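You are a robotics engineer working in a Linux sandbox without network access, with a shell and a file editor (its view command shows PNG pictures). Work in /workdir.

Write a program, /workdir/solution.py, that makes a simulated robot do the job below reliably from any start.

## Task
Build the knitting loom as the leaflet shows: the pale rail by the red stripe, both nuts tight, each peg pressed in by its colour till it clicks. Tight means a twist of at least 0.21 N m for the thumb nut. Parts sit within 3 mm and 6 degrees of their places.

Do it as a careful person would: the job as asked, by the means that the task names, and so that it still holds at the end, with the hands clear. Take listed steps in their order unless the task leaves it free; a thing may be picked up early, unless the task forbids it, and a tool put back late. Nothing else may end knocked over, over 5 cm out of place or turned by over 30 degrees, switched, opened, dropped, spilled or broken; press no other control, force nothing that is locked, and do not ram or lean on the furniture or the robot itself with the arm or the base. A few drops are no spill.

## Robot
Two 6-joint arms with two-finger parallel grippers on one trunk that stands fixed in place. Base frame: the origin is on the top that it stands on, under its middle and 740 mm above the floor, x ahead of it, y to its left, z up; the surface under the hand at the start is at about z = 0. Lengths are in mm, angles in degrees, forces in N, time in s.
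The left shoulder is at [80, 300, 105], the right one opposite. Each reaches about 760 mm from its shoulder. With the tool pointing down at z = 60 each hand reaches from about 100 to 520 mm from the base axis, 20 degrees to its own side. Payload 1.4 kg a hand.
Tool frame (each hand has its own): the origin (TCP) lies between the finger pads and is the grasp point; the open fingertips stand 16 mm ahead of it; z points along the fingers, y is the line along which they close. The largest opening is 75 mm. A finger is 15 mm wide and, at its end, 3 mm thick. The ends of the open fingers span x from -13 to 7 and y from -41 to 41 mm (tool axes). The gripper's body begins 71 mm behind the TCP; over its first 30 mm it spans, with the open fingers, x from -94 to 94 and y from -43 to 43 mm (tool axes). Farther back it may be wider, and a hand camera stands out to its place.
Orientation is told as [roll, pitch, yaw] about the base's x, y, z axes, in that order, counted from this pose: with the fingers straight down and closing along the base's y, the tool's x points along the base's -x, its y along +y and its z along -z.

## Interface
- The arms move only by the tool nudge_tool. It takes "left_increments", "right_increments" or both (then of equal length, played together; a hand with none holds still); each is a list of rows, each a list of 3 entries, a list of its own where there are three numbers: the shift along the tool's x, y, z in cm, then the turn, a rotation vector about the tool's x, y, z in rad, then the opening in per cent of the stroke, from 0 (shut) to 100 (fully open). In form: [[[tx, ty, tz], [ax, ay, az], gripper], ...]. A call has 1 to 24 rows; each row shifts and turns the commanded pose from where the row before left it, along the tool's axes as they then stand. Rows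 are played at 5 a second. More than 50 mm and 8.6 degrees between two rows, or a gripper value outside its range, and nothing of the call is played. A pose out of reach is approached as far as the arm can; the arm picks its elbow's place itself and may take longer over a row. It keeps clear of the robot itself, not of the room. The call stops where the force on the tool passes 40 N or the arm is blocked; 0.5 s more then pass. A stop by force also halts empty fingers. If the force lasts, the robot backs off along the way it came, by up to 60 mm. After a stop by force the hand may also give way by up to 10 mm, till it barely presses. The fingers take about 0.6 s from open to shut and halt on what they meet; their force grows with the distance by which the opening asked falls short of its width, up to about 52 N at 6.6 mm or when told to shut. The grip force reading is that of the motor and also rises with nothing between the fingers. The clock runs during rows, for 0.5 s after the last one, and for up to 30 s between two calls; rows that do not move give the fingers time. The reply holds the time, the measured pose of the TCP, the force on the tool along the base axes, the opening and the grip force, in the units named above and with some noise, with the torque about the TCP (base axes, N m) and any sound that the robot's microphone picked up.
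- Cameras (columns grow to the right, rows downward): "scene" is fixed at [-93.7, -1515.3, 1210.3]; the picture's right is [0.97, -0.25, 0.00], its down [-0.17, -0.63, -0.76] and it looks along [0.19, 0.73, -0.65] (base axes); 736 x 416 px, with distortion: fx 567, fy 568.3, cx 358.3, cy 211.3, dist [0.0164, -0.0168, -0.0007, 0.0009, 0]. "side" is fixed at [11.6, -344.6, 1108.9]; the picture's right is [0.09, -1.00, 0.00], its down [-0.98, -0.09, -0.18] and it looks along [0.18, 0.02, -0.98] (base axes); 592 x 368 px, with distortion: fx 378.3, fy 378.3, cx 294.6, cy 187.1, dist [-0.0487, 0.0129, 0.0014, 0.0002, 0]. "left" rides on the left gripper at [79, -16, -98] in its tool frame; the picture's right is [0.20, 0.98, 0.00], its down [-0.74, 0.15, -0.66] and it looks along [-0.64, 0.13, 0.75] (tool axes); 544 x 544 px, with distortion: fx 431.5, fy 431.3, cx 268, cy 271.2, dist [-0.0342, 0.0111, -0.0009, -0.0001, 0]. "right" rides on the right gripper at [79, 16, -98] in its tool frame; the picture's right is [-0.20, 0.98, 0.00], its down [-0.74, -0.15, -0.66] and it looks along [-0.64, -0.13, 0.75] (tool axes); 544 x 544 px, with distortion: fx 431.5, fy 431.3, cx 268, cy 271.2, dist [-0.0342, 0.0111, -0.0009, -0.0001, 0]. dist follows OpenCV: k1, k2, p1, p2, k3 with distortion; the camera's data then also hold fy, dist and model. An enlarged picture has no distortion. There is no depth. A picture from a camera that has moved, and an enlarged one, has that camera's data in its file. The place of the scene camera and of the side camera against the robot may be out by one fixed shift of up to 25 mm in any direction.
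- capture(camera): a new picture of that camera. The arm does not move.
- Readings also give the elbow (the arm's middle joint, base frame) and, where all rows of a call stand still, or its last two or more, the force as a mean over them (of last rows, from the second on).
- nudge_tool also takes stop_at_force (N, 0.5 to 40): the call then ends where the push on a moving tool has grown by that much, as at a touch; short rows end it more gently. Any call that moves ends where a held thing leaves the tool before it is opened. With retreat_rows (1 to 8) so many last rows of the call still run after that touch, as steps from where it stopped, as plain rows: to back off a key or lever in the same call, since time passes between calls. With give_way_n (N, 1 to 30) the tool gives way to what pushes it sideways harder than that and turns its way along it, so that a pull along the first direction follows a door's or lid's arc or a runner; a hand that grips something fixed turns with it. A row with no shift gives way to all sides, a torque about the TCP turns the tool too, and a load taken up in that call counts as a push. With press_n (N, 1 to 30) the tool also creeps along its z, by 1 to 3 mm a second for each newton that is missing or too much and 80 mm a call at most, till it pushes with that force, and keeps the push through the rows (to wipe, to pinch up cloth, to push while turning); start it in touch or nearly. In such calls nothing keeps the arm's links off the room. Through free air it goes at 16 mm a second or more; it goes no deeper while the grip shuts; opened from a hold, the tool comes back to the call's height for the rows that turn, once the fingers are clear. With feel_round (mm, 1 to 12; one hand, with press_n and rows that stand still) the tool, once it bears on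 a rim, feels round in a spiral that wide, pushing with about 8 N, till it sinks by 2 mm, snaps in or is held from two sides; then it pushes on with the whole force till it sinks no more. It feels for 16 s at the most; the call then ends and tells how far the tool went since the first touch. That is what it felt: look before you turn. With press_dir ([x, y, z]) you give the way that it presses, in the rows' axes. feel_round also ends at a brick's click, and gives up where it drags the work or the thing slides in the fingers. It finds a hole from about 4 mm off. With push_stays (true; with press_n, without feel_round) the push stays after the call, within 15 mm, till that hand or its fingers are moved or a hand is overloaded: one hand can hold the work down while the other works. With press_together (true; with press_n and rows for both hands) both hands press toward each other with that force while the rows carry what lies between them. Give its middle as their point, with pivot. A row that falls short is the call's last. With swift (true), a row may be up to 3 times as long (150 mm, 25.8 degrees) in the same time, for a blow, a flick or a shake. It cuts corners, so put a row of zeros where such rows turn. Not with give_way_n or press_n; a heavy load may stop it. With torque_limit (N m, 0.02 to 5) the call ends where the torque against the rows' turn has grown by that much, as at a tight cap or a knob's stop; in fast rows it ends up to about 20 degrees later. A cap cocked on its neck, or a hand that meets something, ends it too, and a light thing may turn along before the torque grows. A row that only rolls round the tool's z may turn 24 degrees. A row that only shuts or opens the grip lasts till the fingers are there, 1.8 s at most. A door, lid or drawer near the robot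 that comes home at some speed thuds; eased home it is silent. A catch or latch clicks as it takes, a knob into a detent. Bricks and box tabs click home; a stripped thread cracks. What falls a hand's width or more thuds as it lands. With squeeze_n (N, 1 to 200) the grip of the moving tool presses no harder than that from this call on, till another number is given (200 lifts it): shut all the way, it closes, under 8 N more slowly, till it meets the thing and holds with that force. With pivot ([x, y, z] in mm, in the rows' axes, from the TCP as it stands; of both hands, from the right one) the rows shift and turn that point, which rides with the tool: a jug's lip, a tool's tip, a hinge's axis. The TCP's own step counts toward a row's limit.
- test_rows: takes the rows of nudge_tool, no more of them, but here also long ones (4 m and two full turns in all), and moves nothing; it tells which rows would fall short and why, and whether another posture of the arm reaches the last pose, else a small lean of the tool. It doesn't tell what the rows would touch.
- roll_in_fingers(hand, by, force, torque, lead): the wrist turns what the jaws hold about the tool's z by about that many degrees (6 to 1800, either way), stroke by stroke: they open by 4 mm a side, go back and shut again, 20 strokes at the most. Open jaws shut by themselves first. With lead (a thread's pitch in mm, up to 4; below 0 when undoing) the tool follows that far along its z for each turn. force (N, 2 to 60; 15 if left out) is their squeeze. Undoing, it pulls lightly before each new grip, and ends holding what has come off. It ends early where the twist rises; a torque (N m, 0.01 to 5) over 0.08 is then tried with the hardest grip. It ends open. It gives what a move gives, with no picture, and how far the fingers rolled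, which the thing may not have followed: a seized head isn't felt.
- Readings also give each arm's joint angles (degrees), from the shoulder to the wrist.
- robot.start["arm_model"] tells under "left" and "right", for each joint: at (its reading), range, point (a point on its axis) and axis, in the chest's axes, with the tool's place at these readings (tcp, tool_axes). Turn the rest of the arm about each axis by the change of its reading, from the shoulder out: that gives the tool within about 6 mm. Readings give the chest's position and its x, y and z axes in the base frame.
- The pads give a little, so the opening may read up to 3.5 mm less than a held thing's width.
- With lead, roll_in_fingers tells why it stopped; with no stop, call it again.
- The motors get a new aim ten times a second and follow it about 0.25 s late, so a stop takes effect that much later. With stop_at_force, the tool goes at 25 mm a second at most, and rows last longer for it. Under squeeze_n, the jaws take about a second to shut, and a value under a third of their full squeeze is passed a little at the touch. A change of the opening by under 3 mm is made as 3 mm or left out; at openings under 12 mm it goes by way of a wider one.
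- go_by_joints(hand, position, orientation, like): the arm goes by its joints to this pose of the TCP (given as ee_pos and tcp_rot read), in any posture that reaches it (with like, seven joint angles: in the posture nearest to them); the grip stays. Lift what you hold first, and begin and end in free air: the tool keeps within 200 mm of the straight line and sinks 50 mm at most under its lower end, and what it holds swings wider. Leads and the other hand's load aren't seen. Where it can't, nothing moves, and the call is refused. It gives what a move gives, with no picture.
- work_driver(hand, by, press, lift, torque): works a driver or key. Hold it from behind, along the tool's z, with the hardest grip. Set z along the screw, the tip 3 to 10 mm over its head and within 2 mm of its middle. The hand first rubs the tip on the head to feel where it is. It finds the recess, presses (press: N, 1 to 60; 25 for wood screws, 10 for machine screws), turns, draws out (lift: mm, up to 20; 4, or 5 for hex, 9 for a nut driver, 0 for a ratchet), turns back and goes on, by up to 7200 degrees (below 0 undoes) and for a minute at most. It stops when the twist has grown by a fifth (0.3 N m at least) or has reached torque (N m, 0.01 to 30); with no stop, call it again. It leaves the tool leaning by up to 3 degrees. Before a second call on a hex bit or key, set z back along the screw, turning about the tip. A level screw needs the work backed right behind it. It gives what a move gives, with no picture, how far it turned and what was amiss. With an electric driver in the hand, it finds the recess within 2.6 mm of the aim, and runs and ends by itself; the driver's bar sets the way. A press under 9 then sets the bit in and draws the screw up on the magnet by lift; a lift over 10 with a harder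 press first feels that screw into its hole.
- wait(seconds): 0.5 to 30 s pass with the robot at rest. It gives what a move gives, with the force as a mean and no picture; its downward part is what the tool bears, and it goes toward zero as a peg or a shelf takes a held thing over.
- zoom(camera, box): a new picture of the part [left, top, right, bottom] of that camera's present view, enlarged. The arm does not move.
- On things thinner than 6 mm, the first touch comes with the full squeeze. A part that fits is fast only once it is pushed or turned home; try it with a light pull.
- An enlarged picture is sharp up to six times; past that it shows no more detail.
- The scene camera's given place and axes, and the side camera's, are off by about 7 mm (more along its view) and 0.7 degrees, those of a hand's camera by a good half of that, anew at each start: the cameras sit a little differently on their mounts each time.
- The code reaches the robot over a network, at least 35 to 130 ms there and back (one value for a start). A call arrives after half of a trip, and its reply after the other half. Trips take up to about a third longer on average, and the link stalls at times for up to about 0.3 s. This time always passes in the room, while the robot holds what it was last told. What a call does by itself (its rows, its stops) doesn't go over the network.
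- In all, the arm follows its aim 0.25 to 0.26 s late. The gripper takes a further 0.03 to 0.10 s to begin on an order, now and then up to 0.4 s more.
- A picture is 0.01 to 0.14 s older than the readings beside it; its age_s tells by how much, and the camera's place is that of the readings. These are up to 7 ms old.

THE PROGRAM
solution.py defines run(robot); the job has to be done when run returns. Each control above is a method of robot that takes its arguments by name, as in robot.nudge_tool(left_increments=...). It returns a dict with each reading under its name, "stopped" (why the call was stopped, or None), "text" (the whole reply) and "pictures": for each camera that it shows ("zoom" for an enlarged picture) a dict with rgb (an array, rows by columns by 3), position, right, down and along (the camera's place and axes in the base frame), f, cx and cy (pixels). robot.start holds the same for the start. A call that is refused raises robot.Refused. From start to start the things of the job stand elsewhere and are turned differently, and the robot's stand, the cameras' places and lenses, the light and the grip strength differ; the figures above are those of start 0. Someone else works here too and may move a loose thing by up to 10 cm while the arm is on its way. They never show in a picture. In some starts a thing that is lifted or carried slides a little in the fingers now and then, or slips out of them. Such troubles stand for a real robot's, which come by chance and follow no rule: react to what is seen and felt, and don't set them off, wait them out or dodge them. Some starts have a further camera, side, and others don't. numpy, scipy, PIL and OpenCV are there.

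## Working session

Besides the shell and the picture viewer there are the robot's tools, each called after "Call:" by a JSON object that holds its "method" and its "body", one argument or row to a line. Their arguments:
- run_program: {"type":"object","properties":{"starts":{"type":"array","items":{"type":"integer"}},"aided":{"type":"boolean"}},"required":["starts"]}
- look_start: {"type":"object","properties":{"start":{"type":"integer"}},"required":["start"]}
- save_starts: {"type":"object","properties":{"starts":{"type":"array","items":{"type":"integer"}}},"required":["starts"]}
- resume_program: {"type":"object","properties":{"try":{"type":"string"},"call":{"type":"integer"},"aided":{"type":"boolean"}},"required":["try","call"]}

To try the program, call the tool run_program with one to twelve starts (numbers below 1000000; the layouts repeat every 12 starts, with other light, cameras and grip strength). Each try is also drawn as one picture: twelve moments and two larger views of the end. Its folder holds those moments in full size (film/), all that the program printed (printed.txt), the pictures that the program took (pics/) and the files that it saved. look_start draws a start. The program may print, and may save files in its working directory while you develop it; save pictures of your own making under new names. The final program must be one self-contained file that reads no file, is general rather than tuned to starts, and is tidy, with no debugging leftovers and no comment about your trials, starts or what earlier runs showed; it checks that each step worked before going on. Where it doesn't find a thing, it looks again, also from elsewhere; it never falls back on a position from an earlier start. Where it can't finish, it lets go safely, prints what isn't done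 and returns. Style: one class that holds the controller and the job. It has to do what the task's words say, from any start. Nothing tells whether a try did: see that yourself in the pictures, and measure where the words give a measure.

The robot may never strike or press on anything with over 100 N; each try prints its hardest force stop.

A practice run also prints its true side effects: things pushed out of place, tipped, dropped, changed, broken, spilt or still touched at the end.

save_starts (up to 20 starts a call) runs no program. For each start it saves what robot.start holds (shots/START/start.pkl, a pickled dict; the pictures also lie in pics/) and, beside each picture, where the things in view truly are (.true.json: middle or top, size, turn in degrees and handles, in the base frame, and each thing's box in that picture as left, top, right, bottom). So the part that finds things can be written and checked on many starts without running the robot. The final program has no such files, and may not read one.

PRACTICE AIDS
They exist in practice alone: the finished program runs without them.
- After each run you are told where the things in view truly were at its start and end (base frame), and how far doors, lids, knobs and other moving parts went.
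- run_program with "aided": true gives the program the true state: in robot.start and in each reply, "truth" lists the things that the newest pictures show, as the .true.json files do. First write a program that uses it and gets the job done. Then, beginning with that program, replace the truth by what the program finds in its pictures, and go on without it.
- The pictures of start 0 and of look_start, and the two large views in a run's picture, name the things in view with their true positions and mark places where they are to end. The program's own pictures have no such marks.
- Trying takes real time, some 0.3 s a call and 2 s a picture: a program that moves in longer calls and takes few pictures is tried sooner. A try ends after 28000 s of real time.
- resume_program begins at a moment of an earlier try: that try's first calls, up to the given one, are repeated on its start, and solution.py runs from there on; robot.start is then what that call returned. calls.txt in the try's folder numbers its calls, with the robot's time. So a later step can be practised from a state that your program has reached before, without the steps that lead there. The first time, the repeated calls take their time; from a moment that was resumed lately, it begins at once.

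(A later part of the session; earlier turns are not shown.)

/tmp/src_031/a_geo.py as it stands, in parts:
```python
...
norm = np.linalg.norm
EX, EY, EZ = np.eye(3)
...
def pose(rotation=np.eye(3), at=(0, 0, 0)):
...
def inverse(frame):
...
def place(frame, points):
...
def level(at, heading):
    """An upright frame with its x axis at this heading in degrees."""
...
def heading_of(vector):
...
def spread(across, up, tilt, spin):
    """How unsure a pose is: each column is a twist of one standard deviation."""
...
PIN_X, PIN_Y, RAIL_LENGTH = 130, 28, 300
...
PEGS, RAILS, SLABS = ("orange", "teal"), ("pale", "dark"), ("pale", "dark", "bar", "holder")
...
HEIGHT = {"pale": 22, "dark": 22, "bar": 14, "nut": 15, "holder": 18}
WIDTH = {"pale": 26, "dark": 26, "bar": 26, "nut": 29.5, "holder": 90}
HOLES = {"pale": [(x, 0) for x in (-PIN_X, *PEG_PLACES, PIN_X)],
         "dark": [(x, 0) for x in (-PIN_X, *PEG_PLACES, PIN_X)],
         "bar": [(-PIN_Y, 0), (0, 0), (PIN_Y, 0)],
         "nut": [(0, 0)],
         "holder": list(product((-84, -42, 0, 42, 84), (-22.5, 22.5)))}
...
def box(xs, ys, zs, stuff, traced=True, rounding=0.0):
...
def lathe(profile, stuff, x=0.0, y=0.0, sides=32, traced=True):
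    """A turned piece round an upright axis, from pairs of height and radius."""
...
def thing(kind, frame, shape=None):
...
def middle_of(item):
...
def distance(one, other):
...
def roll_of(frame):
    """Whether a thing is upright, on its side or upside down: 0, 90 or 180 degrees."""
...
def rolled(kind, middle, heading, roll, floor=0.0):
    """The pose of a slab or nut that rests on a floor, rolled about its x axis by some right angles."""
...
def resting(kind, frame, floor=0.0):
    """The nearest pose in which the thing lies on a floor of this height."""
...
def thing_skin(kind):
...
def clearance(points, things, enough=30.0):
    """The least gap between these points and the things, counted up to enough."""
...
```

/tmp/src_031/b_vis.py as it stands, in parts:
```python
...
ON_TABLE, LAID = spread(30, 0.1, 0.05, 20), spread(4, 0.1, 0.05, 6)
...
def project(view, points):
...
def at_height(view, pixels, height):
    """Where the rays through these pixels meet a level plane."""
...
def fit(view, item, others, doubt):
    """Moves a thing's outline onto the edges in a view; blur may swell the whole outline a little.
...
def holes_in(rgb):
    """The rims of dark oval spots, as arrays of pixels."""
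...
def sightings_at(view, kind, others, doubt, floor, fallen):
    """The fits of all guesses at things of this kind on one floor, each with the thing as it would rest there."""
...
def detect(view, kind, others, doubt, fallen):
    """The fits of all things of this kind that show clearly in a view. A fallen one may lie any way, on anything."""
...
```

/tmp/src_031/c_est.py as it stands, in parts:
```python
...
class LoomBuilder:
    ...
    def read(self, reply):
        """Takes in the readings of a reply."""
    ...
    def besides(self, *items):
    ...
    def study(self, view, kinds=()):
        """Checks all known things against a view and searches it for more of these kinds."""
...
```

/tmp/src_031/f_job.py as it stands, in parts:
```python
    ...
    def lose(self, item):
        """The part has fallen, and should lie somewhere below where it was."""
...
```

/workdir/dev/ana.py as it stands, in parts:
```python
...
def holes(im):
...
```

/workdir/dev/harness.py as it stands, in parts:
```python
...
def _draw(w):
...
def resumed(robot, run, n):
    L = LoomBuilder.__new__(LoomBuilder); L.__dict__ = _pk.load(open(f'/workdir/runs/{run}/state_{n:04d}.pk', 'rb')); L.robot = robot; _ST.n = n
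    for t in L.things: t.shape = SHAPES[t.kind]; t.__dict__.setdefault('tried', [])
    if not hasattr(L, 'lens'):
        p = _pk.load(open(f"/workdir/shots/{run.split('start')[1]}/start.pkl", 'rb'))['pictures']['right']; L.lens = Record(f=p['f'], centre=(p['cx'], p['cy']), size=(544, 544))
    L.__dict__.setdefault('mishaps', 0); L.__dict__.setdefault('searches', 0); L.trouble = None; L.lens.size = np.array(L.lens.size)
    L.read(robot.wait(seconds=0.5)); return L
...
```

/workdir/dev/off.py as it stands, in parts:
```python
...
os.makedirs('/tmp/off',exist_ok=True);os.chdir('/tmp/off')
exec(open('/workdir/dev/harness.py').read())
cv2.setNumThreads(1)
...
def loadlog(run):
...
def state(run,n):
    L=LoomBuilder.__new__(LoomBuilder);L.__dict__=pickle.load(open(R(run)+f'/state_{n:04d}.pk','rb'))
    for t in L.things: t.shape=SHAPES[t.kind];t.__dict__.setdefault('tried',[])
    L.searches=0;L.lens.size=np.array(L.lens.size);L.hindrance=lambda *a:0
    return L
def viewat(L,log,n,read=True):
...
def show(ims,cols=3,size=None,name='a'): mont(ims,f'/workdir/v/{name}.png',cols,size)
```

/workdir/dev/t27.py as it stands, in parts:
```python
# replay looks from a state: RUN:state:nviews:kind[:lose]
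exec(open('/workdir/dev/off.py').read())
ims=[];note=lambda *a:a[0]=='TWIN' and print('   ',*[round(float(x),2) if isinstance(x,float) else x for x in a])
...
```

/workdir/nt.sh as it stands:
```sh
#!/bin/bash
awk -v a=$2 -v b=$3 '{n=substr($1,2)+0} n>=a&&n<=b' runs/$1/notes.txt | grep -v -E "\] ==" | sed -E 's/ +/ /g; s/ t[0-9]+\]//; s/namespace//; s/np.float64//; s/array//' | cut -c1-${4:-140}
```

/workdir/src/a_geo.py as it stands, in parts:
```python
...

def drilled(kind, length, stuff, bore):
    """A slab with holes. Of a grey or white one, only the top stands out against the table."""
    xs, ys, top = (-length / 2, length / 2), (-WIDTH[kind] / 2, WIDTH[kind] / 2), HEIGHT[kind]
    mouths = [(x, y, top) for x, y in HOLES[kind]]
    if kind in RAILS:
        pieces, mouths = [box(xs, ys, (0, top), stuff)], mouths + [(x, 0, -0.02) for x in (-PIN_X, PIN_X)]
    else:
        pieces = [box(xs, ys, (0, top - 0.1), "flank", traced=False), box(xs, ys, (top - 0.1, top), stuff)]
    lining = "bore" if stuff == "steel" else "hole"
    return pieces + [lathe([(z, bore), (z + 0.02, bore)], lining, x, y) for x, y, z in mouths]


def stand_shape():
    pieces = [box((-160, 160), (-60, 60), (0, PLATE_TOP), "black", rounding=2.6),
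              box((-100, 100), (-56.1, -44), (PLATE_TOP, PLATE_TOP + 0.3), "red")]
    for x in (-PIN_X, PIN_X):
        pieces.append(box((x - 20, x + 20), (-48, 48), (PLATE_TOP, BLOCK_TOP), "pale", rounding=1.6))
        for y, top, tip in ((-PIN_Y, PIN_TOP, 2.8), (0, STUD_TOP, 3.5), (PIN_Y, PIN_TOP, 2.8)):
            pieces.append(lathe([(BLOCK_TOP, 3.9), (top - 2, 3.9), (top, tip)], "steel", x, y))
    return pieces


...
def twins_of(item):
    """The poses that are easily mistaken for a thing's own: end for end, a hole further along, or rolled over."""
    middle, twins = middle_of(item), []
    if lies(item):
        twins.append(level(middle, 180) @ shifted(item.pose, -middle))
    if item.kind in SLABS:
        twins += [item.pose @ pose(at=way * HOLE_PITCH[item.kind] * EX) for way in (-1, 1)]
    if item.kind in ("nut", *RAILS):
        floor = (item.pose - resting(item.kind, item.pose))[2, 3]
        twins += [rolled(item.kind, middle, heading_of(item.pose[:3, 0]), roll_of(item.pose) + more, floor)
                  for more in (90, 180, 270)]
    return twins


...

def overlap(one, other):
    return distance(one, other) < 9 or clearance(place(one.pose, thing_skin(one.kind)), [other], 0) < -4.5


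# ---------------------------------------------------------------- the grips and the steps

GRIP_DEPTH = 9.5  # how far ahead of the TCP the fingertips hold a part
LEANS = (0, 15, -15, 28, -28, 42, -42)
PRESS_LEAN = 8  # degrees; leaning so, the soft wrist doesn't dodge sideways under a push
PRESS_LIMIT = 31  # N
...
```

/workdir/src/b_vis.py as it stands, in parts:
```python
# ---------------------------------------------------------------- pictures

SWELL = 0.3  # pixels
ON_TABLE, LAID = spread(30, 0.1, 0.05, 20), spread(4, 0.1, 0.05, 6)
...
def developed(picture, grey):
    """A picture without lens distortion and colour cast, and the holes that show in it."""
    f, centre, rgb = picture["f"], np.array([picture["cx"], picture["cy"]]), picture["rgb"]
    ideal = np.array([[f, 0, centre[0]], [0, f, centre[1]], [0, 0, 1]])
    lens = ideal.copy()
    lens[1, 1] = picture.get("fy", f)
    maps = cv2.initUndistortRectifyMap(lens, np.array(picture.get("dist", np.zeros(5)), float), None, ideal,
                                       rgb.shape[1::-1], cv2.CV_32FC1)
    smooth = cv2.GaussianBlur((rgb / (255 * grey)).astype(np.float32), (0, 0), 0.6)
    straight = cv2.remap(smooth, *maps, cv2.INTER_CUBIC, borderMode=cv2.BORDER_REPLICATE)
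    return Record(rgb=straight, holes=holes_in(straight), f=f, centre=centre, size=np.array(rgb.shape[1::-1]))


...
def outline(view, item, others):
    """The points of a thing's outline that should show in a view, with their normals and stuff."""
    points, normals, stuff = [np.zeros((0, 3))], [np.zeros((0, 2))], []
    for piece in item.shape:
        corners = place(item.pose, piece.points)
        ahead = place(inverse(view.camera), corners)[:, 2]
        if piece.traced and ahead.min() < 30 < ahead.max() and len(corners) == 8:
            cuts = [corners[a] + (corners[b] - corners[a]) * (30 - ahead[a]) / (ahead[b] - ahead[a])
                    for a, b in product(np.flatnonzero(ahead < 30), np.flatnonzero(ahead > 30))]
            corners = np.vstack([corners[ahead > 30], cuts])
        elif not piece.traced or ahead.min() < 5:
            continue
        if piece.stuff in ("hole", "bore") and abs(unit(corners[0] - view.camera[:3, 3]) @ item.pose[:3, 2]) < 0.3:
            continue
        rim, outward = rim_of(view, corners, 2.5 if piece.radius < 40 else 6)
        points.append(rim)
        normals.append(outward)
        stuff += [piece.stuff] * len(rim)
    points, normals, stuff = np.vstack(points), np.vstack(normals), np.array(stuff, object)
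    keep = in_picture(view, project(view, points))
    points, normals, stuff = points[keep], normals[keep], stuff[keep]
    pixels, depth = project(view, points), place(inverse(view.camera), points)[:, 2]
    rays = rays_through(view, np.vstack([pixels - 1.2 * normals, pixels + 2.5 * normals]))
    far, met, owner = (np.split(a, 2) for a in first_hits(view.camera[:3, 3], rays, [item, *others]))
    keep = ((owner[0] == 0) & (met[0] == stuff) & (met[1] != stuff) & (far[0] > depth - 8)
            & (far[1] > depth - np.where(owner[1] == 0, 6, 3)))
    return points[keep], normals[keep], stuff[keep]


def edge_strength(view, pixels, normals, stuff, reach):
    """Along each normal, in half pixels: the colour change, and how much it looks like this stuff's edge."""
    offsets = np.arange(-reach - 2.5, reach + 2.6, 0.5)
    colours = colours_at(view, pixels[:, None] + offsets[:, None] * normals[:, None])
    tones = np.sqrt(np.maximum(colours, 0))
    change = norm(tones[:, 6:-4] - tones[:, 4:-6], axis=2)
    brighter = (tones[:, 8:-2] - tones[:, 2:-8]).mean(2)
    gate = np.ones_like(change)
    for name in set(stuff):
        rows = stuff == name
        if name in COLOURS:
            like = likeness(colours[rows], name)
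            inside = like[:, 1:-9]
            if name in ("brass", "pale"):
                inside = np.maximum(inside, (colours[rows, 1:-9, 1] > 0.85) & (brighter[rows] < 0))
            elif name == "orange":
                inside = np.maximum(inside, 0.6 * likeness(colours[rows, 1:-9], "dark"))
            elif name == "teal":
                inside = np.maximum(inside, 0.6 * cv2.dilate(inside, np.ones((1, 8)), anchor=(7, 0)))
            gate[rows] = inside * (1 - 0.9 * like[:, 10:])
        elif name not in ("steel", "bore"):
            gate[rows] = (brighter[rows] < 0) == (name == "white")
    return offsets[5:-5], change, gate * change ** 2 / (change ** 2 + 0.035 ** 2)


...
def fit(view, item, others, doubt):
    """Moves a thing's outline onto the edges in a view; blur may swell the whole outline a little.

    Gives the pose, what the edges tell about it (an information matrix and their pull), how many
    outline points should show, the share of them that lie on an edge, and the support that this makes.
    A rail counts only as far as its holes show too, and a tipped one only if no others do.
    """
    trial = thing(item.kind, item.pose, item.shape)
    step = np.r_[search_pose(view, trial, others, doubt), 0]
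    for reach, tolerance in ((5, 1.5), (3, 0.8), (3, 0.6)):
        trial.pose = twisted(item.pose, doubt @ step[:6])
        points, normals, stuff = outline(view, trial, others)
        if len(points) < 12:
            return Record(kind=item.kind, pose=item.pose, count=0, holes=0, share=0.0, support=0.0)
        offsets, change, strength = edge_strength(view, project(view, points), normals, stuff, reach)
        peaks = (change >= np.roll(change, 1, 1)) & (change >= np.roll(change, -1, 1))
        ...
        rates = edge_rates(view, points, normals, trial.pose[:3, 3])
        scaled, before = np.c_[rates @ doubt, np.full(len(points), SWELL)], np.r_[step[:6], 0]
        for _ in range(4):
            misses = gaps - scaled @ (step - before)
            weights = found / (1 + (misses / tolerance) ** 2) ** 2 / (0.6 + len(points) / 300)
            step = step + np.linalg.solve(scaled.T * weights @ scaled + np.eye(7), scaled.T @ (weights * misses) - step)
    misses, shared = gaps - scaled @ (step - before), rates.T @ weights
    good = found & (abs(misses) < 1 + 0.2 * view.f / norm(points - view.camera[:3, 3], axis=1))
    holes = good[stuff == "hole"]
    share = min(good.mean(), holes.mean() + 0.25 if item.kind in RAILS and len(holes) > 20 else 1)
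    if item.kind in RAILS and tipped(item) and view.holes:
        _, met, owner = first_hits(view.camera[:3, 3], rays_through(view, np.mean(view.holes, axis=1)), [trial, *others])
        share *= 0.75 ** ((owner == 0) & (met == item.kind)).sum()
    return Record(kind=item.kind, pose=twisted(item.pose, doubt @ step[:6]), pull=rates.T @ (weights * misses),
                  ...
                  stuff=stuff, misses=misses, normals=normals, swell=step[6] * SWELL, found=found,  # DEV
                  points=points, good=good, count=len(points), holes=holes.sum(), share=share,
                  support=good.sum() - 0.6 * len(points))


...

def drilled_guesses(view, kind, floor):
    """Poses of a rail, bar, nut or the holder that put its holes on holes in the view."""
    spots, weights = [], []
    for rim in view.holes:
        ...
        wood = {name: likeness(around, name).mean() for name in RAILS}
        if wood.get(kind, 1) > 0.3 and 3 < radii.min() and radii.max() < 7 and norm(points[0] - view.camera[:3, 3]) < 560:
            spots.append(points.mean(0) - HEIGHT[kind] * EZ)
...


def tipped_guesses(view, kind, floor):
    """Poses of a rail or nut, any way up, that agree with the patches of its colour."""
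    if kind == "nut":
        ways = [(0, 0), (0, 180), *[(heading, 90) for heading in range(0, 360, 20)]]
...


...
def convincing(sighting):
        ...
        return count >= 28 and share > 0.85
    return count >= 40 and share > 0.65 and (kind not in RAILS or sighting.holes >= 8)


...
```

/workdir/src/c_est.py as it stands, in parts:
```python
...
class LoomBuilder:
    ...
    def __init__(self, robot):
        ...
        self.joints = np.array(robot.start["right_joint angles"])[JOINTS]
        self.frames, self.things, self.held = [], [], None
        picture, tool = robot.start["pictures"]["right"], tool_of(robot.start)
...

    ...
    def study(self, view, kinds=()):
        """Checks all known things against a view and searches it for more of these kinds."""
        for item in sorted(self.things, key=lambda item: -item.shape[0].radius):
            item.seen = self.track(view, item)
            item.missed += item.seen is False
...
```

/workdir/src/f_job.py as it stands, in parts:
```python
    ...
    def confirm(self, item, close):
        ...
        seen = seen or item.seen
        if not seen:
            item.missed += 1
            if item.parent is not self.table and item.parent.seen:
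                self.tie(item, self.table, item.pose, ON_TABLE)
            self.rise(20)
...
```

View /workdir/v/a.png

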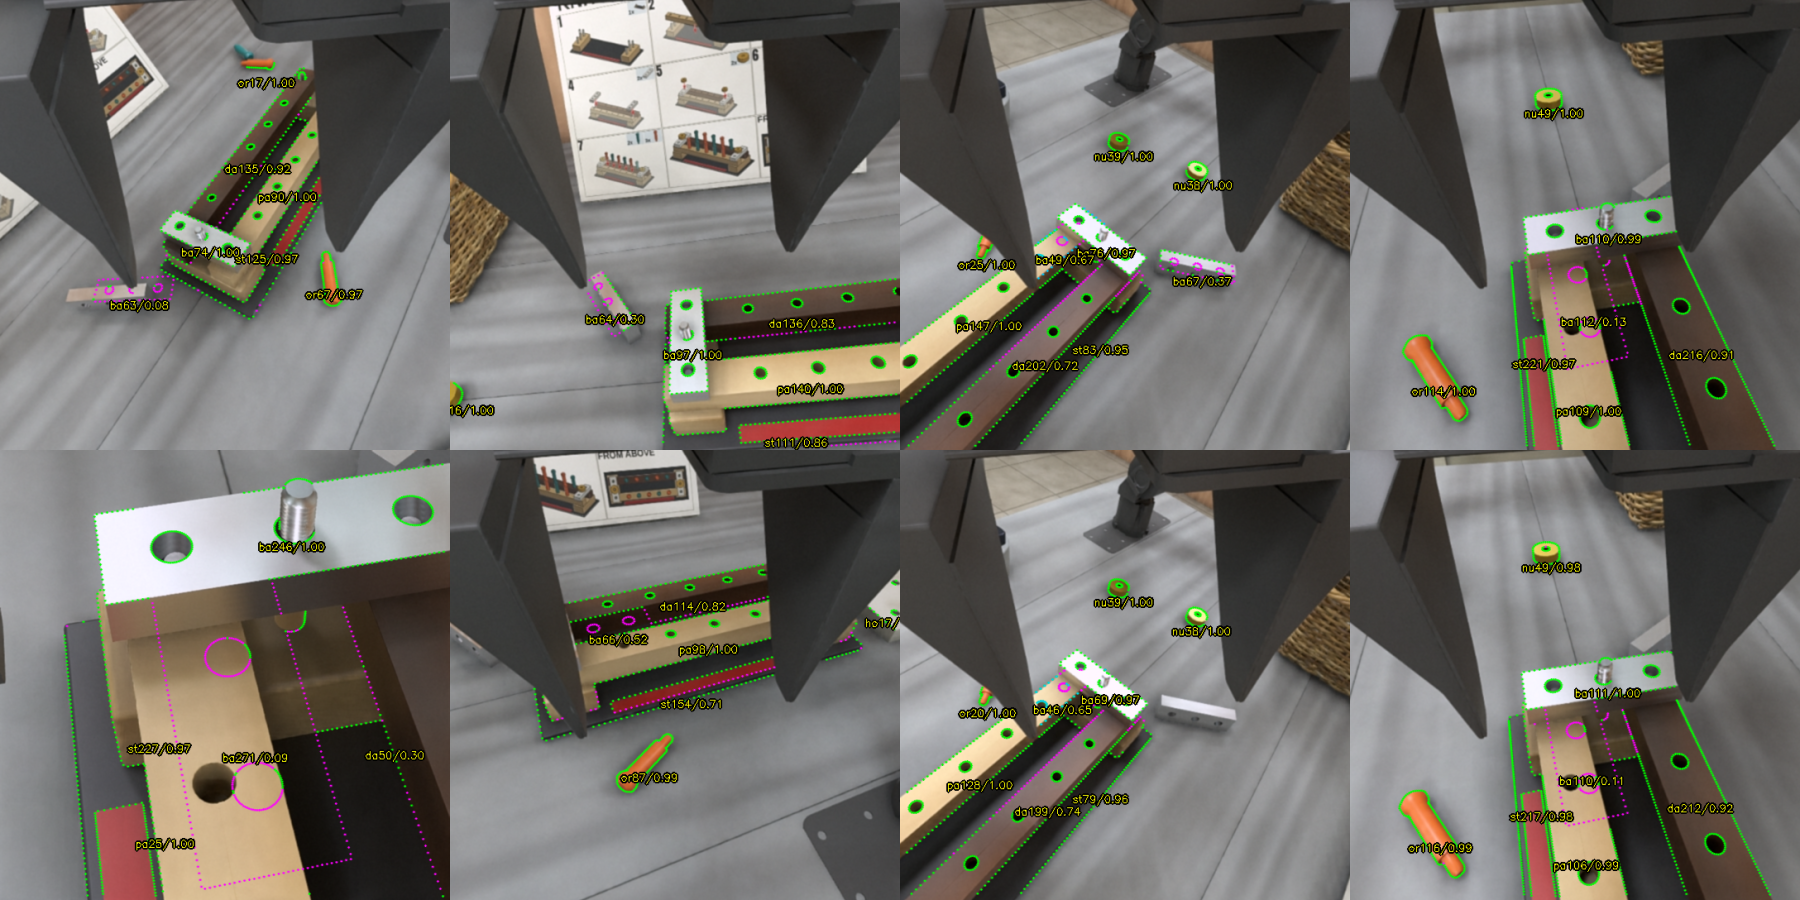

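```bash
cd /workdir && cat > /tmp/p8.py <<'E'
import sys; sys.path.insert(0,'/workdir/dev'); from ed import sub
sub('a_geo',
 ('def drilled(kind', 'def stand_shape'),
'''def drilled(kind, length, stuff, bore):
    """A slab with holes. Of a grey or white one, only the face that is on top stands out against the table."""
    side, top = WIDTH[kind] / 2, HEIGHT[kind]
    xs, ys, mouths = (-length / 2, length / 2), (-side, side), [(x, y, top) for x, y in HOLES[kind]]
    if kind in RAILS:
        pieces, mouths = [box(xs, ys, (0, top), stuff)], mouths + [(x, 0, -0.02) for x in (-PIN_X, PIN_X)]
    else:
        pieces = [box(xs, ys, (0, top - 0.1), "flank", traced=False), box(xs, ys, (top - 0.1, top), stuff)]
    if kind == "bar":
        pieces.append(box(xs, (side, side + 0.02), (0, top - 0.1), "edge"))
        mouths += [(x, y, -0.02) for x, y in HOLES[kind]]
    lining = "bore" if stuff == "steel" else "hole"
    return pieces + [lathe([(z, bore), (z + 0.02, bore)], lining, x, y) for x, y, z in mouths]


''',
 ('    if item.kind in ("nut", *RAILS):\n        floor', '    return twins'),
'''    if item.kind in ("nut", "bar", *RAILS):
        floor, roll = (item.pose - resting(item.kind, item.pose))[2, 3], roll_of(item.pose)
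        rolls = [90 - roll] if item.kind == "bar" else [roll + more for more in (90, 180, 270)]
        twins += [rolled(item.kind, middle, heading_of(item.pose[:3, 0]), other, floor) for other in rolls]
''',
 ('def overlap(one', '\n\n# ------'),
'''def overlap(one, other):
    skin = thing_skin(one.kind)
    waist = skin * (1, 1, 0) + skin[:, 2].max() / 2 * EZ
    return distance(one, other) < 9 or clearance(place(one.pose, np.vstack([skin, waist])), [other], 0) < -4.5


def coincide(one, other):
    return one.kind == other.kind and distance(one, other) < 6 and one.pose[:, 2] @ other.pose[:, 2] > 0.9
''')
sub('b_vis',
'''        if piece.stuff in ("hole", "bore") and abs(''',
'''        if piece.stuff in ("steel", "edge") and piece.half.min() < 0.1 and item.pose[2, piece.half.argmin()] < 0.5:
            continue
        if piece.stuff in ("hole", "bore") and abs(''',
'''name not in ("steel", "bore")''', '''name not in ("steel", "edge", "bore")''',
'''    A rail counts only as far as its holes show too, and a tipped one only if no others do.
''', '''    A rail counts only as far as its holes show too, and a tipped one only if no others do.
    A pose counts less for each time that it has turned out to be a mirage.
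''',
'''    holes = good[stuff == "hole"]
''', '''    holes, distrust = good[np.isin(stuff, ("hole", "bore"))], 0.1 * min(sum(coincide(trial, old) for old in view.mirages), 3)
''',
'''holes=holes.sum(), share=share,
                  support=good.sum() - 0.6 * len(points))''',
'''holes=holes.sum(), share=share - distrust,
                  support=good.sum() - (0.6 + distrust) * len(points))''',
'''    return Record(rgb=straight, holes=holes_in(straight), f=f, centre=centre, size=np.array(rgb.shape[1::-1]))''',
'''    return Record(rgb=straight, holes=holes_in(straight), f=f, centre=centre, size=np.array(rgb.shape[1::-1]), mirages=[])''',
'''def drilled_guesses(view, kind, floor):
    """Poses of a rail, bar, nut or the holder that put its holes on holes in the view."""''',
'''def drilled_guesses(view, kind, floor, slack=2):
    """Poses of a rail, bar, nut or the holder that put its holes on holes in the view, if these are round enough."""''',
'''3 < radii.min() and radii.max() < 7 and''', '''abs(radii - 5).max() < slack and''',
'''    """Poses of a rail or nut, any way up, that agree with the patches of its colour."""
    if kind == "nut":''',
'''    """Poses of a rail or nut, any way up, that agree with the patches of its colour, or of a bar on its side."""
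    if kind == "bar":
        for flank in drilled_guesses(view, kind, floor - 1, slack=4):
            behind = -np.sign(place(inverse(flank), view.camera[:3, 3])) * EY * HEIGHT[kind] / 2
            yield rolled(kind, place(flank, behind), heading_of(flank[:3, 0]), 90, floor)
    elif kind == "nut":''',
'''(kind not in RAILS or sighting.holes >= 8)''', '''(kind not in ("bar", *RAILS) or sighting.holes >= 8)''')
sub('c_est',
'''self.frames, self.things, self.held = [], [], None''', '''self.frames, self.things, self.mirages, self.held = [], [], [], None''',
'''        """Checks all known things against a view and searches it for more of these kinds."""
''', '''        """Checks all known things against a view and searches it for more of these kinds."""
        view.mirages = self.mirages
''')
sub('f_job',
'''        if not seen:
            item.missed += 1
''', '''        if not seen:
            self.mirages += [thing(item.kind, item.pose)] * bool(item.missed)
            item.missed += 1
''')
sub('/workdir/dev/off.py','L.searches=0;','L.searches=0;L.__dict__.setdefault("mirages",[]);')
sub('/workdir/dev/harness.py',"L.__dict__.setdefault('mishaps', 0);","L.__dict__.setdefault('mishaps', 0); L.__dict__.setdefault('mirages', []);")
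E
python3 /tmp/p8.py && python3 dev/t27.py 031_start176:257:8:bar
```

```text
176 263 capture 0.07 0.4s [(True, [261.0, -69.0, 63.0], 0, 0), (False, [342.0, 12.0, 7.0], -159, 0)] 74:1.00/63:0.08
176 266 capture 0.08 0.4s [(True, [261.0, -69.0, 63.0], 0, 0), (False, [342.0, 12.0, 7.0], -159, 0)] 97:1.00/64:0.30
176 269 capture 0.06 0.9s [(True, [261.0, -69.0, 63.0], 0, 0), (False, [342.0, 12.0, 7.0], -159, 0)] 76:0.97/67:0.37
176 277 capture 0.06 0.6s [(True, [260.0, -69.0, 63.0], 0, 0), (None, [342.0, 12.0, 7.0], -159, 0)] 112:0.99/33:0.09
176 278 zoom 0.05 0.5s [(True, [260.0, -69.0, 63.0], 0, 0), (None, [342.0, 12.0, 7.0], -159, 0)] 272:1.00
176 282 capture 0.06 0.4s [(None, [260.0, -69.0, 63.0], 0, 0), (None, [342.0, 12.0, 7.0], -159, 0)] 
176 285 capture 0.07 0.8s [(True, [260.0, -69.0, 63.0], 0, 0), (False, [342.0, 12.0, 7.0], -159, 0)] 74:0.97/67:0.37
176 295 capture 0.06 0.5s [(True, [260.0, -69.0, 63.0], 0, 0), (None, [342.0, 12.0, 7.0], -159, 0)] 112:1.00
```

View /workdir/v/a.png

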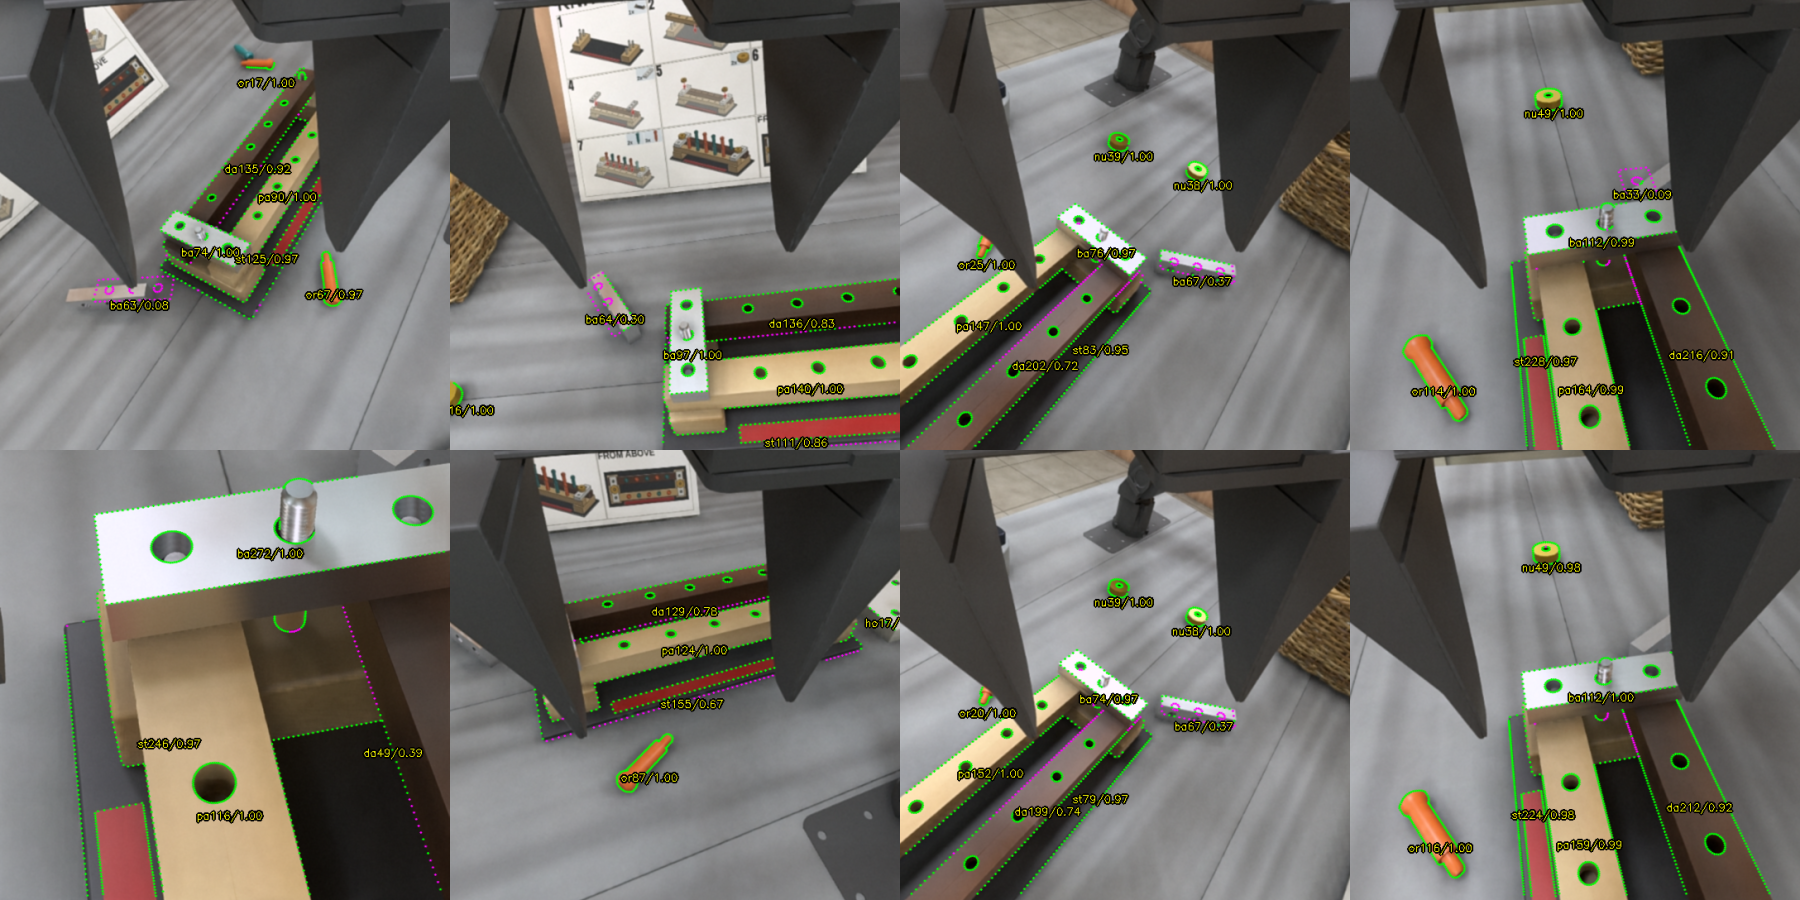

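```bash
cd /workdir && cat > dev/t30.py <<'E'
exec(open('/workdir/dev/off.py').read())
run='031_start176';log=loadlog(run);L=state(run,257);ims=[]
lost=L.held;L.held=None;L.read(log[257][2]);L.lose(lost)
for n in (263,266,269):
    w=viewat(L,log,n);L.study(w);w.camera=L.camera.pose;w.fits=[]
    oth=L.besides(lost)
    print(n,'holes near',[ (at_height(w,r,13).mean(0).round().tolist(),np.round([norm(at_height(w,r,13)-at_height(w,r,13).mean(0),axis=1).min(),norm(at_height(w,r,13)-at_height(w,r,13).mean(0),axis=1).max()],1).tolist()) for r in w.holes if norm(at_height(w,r,13).mean(0)-middle_of(lost))<70])
    for s in sightings_at(w,'bar',oth,spread(3,1,.5,4),0,True): print('  ',middle_of(s.item).round(),roll_of(s.pose),s.count,round(s.share,2),s.holes)
    best=max((fit(w,thing('bar',rolled('bar',np.array([x,y,0]),h,90)),oth,LAID) for x in (350,360,370) for y in (5,15,25) for h in (25,35)),key=lambda s:s.support)
    print(' best',middle_of(thing('bar',best.pose)).round(),heading_of(best.pose[:3,0]),best.count,best.share,best.holes)
    u=project(w,middle_of(thing('bar',best.pose))).astype(int);u=543-u
    crop=lambda im:cv2.resize(im[max(u[1]-70,0):u[1]+70,max(u[0]-70,0):u[0]+70],(560,560),interpolation=cv2.INTER_CUBIC)
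    ims.append(crop(_draw(w)));L.trace(w,lost,best);ims.append(crop(_draw(w)))
show(ims[::2]+ims[1::2],3,520)
E
python3 dev/t30.py
```

```text
263 holes near []
 best [342.  16.  13.] 32.28681290074426 64 0.953125 27
266 holes near []
 best [342.  16.  13.] 32.219807249040734 30 0.9333333333333333 0
269 holes near [([322.0, -6.0, 13.0], [3.1, 4.6])]
   [298. -18.   7.] 0 42 0.31 7
   [295. -14.  13.] 90 41 0.44 10
 best [342.  16.  13.] 32.17658583956465 64 0.96875 28
```

View /workdir/v/a.png

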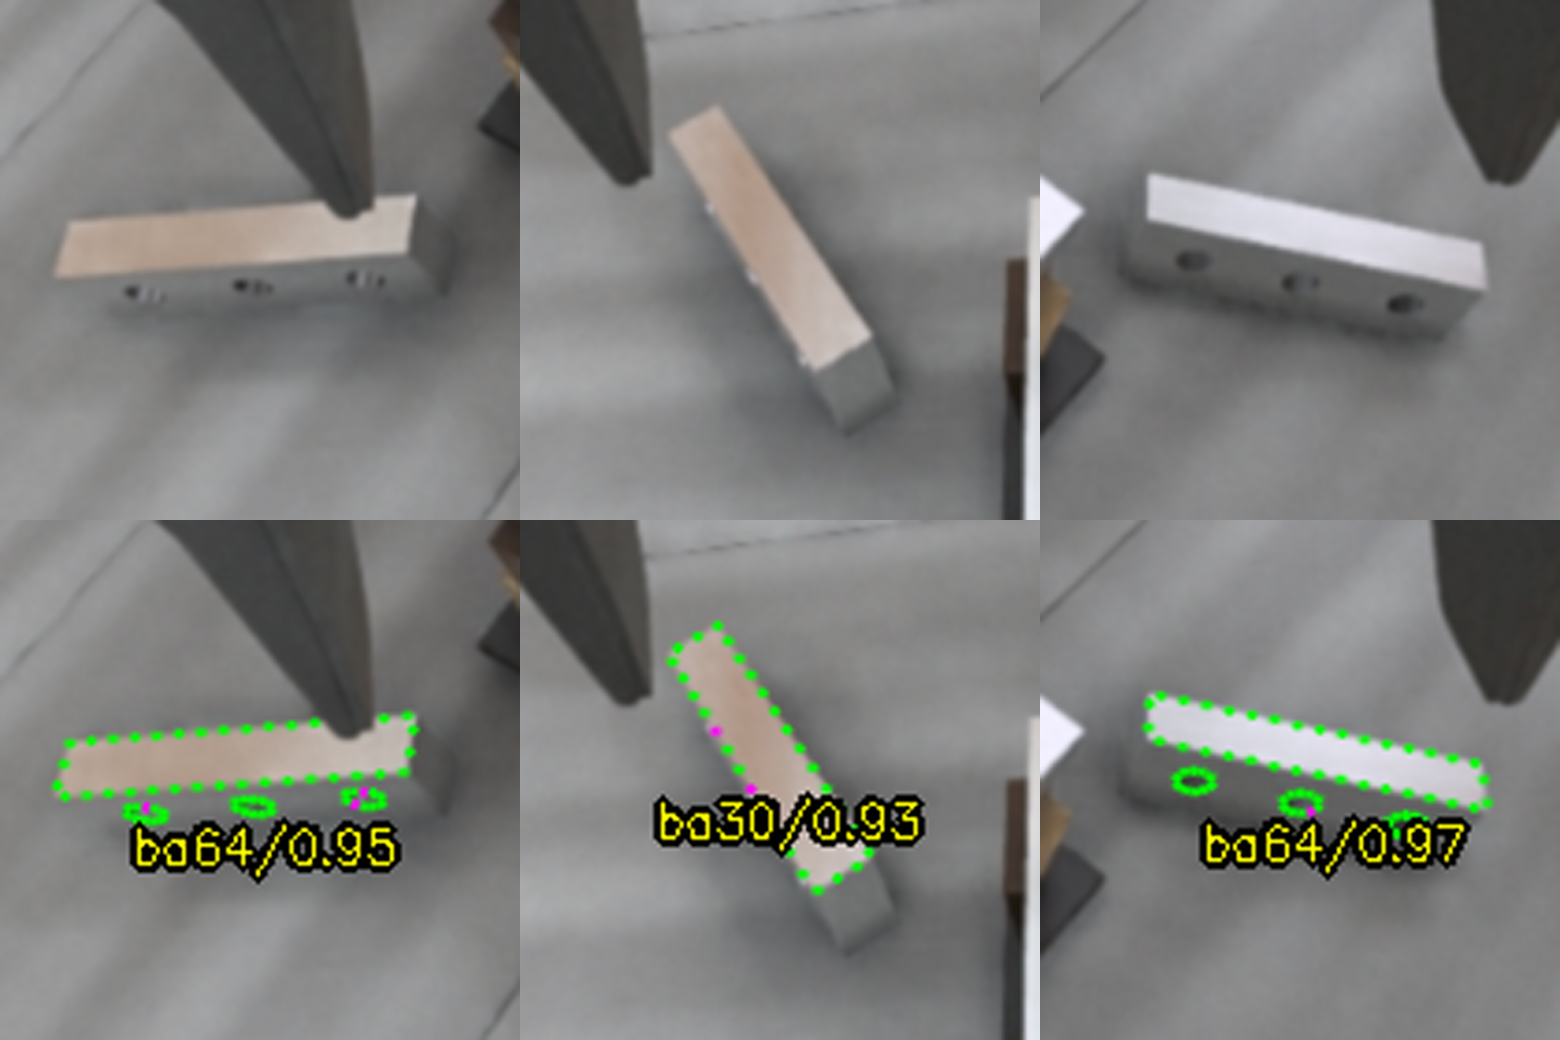

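```bash
cd /workdir && python3 -c "import cv2;print(cv2.__version__, cv2.createLineSegmentDetector())" && cat > /tmp/p9.py <<'E'
import sys; sys.path.insert(0,'/workdir/dev'); from ed import sub
sub('b_vis',
'''def drilled_guesses(view, kind, floor, slack=2):
    """Poses of a rail, bar, nut or the holder that put its holes on holes in the view, if these are round enough."""''',
'''def drilled_guesses(view, kind, floor):
    """Poses of a rail, bar, nut or the holder that put its holes on holes in the view."""''',
'''abs(radii - 5).max() < slack and''','''3 < radii.min() and radii.max() < 7 and''',
('''    """Poses of a rail or nut, any way up''','''    elif kind == "nut":'''),
'''    """Poses of a bar on its side, along straight edges, or of a rail or nut any way up, on patches of its colour."""
    if kind == "bar":
        for edge in edges_in(view, floor + WIDTH[kind]):
            for (first, last), side in product(permutations(edge), (-1, 1)) if 55 < norm(edge[1] - edge[0]) < 100 else []:
                corner = level(first, heading_of(last - first))
                yield rolled(kind, place(corner, (BAR_LENGTH / 2, side * HEIGHT[kind] / 2, 0)), heading_of(last - first), 90, floor)
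''',
'''def tipped_guesses(''','''def edges_in(view, height):
    """The two ends, on a level plane, of each straight edge."""
    lines = cv2.createLineSegmentDetector().detect(np.uint8(255 * np.clip(view.rgb[..., 0], 0, 1)))[0]
    return [] if lines is None else at_height(view, lines.reshape(-1, 2), height).reshape(-1, 2, 3)


def tipped_guesses(''')
sub('a_geo','PIN_X, PIN_Y, RAIL_LENGTH = 130, 28, 300','PIN_X, PIN_Y, RAIL_LENGTH, BAR_LENGTH = 130, 28, 300, 88','drilled("bar", 88,','drilled("bar", BAR_LENGTH,')
E
python3 /tmp/p9.py; python3 dev/t30.py | awk '/holes near/{print;next} /best/{print;next} {n++; if ($(NF-1)>0.5) print} END{print n}'; python3 dev/t27.py 031_start176:257:8:bar
```

```text
4.12.0 < cv2.LineSegmentDetector 0x7f4bda258c10>
263 holes near []
   [530. -13.  13.] 90 38 0.51 7
   [342.  16.  13.] 90 64 0.82 26
   [342.  16.  13.] 90 64 0.82 26
   [ 205. -130.   13.] 90 36 0.71 0
   [ 205. -134.   13.] 90 36 0.82 0
   [ 205. -135.   13.] 90 36 0.8 0
   [ 205. -147.   13.] 90 34 0.73 0
 best [342.  16.  13.] 32.284988149155566 64 0.953125 27
266 holes near []
   [342.  16.  13.] 90 30 0.81 0
   [342.  16.  13.] 90 30 0.81 0
   [342.  16.  13.] 90 30 0.81 0
   [342.  16.  13.] 90 30 0.81 0
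   [342.  16.  13.] 90 30 0.81 0
   [342.  16.  13.] 90 30 0.81 0
   [342.  16.  13.] 90 30 0.81 0
   [342.  16.  13.] 90 30 0.85 0
   [ 598. -106.   13.] 90 50 0.62 18
   [ 590. -114.   13.] 90 52 0.63 20
   [1083.    6.   13.] 90 17 0.7 10
   [1086.    7.   13.] 90 17 0.64 9
   [1112.   35.   13.] 90 18 0.55 10
   [ 594. -110.   13.] 90 52 0.57 17
   [ 592. -112.   13.] 90 52 0.61 19
   [608. -93.  13.] 90 50 0.6 19
   [603. -99.  13.] 90 50 0.6 19
   [ 203. -143.   13.] 90 57 0.79 0
   [ 188. -147.   13.] 90 25 0.72 0
   [ 188. -155.   13.] 90 25 0.76 0
   [ 203. -143.   13.] 90 57 0.79 0
   [ 189. -130.   13.] 90 17 0.82 0
   [ 203. -143.   13.] 90 57 0.79 0
   [ 203. -143.   13.] 90 57 0.79 0
   [ 189. -133.   13.] 90 18 0.82 0
   [532.  47.  13.] 90 54 0.53 12
 best [342.  16.  13.] 32.222795586271246 30 0.9333333333333333 0
269 holes near [([322.0, -6.0, 13.0], [3.1, 4.6])]
   [342.  16.  13.] 90 64 0.86 29
   [342.  16.  13.] 90 64 0.86 29
   [342.  16.  13.] 90 64 0.85 28
   [342.  16.  13.] 90 64 0.85 28
   [ 266. -150.   13.] 90 23 0.71 0
   [ 266. -146.   13.] 90 24 0.76 0
   [ 267. -238.   13.] 90 27 0.84 0
   [ 267. -229.   13.] 90 30 0.81 0
   [ 267. -237.   13.] 90 27 0.84 0
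   [ 267. -227.   13.] 90 30 0.78 0
 best [342.  16.  13.] 32.19122596883653 64 0.96875 28
429
176 263 capture 0.07 2.3s [(True, [261.0, -69.0, 63.0], 0, 0), (True, [342.0, 16.0, 13.0], -148, 90)] 74:1.00/63:0.08/64:0.82
176 266 capture 0.05 0.2s [(True, [261.0, -69.0, 63.0], 0, 0), (True, [342.0, 16.0, 13.0], -148, 90)] 97:1.00/30:0.93
176 269 capture 0.04 0.2s [(True, [261.0, -69.0, 63.0], 0, 0), (True, [342.0, 16.0, 13.0], -148, 90)] 76:0.97/64:0.98
176 277 capture 0.04 0.2s [(True, [260.0, -69.0, 63.0], 0, 0), (None, [342.0, 16.0, 13.0], -148, 90)] 120:0.99/21:0.90
176 278 zoom 0.03 0.2s [(True, [260.0, -69.0, 63.0], 0, 0), (None, [342.0, 16.0, 13.0], -148, 90)] 290:1.00/19:0.95
176 282 capture 0.04 0.2s [(None, [260.0, -69.0, 63.0], 0, 0), (None, [342.0, 16.0, 13.0], -148, 90)] 
176 285 capture 0.04 0.2s [(True, [260.0, -69.0, 63.0], 0, 0), (True, [342.0, 16.0, 13.0], -148, 90)] 74:0.97/64:0.95
176 295 capture 0.04 0.2s [(True, [260.0, -69.0, 63.0], 0, 0), (None, [342.0, 16.0, 13.0], -148, 90)] 121:1.00/24:0.96
```

```bash
cd /workdir && ./nt.sh 031_start169 405 450 330; echo; ./nt.sh 031_start179 250 300 330; grep -l "leant" runs/0{2,3}*/notes.txt; grep -h "leant" runs/0{2,3}*/notes.txt | cut -c1-250; ls runs/031_start169 | grep -v -E "^(ov_|state_)"
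```

```text
[409 twists 0.08 [ 0.03 0.01 -0.01 0.02 0.02 -0.02 0.01 -0.02 0.03 -0.02 0. 0.04 0.05 0.15 0.3 0.32 0.33 0.33]
[413 STEP right thumb nut
[417 pick nut [263.25 235.84 7.5 ] 5.48 (spot=([ 0., 0., 12.]), width=29.5, opening=43.5, heading=40, lean=42, skew=0, cant=0, direct=False, cost=1.4)
[420 !! nudge_tool ['right hand out of reach, approached as far as the arm can: row 16 (row 16: the arm would meet the other arm; short by 17.0 mm and 4.0 degrees)']
[420 TROUBLE the arm fell short of a pose
[423 !! nudge_tool ['the right forearm leant on something, up to 6 N']
[424 !! nudge_tool ['the right forearm leant on something, up to 4 N']
[429 pick nut [263.25 235.84 7.5 ] 8.48 (spot=([ 0., 0., 12.]), width=29.5, opening=43.5, heading=40, lean=42, skew=0, cant=0, direct=False, cost=1.4)
[443 at grip [-0.59 -0.65 -0.63 -0.11 -0.04 0.34] [-3.9, -7.4, 0.6]
[446 held 28.6 [-0.21 -0.18 10.99] [-0.68 -0. -0.74]

[251 left bar True True [-0.19 -0.6 0.11 0.12 -0.12 0.12]
[251 STEP left thumb nut
[258 pick nut [ 57.54 142.98 7.51] 0.39 (spot=([ 0., 0., 12.]), width=29.5, opening=43.5, heading=20, lean=0, skew=0, cant=0, direct=True, cost=0.0)
[261 !! nudge_tool ['right hand out of reach, approached as far as the arm can: row 22 (row 22: the arm would meet the other arm; short by 22.0 mm and 1.0 degrees)']
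[261 TROUBLE the arm fell short of a pose
[284 pick nut [ 57.54 142.98 7.51] 3.39 (spot=([ 0., 0., 12.]), width=29.5, opening=43.5, heading=20, lean=0, skew=0, cant=0, direct=True, cost=0.0)
[287 !! nudge_tool ['right hand out of reach, approached as far as the arm can: row 1 (row 1: the arm would meet the other arm; short by 32.0 mm and 5.0 degrees)']
[287 TROUBLE the arm fell short of a pose
runs/030_start161/notes.txt
runs/031_start169/notes.txt
[170 t235] !! nudge_tool ['the right wrist leant on something, up to 8 N']
[171 t236] !! nudge_tool ['the right wrist leant on something, up to 7 N']
[172 t237] !! nudge_tool ['the right wrist leant on something, up to 8 N']
[423 t502] !! nudge_tool ['the right forearm leant on something, up to 6 N']
[424 t504] !! nudge_tool ['the right forearm leant on something, up to 4 N']
calls.txt
film
film.png
log.pkl
notes.txt
ov
pics
printed.txt
solution.py
```

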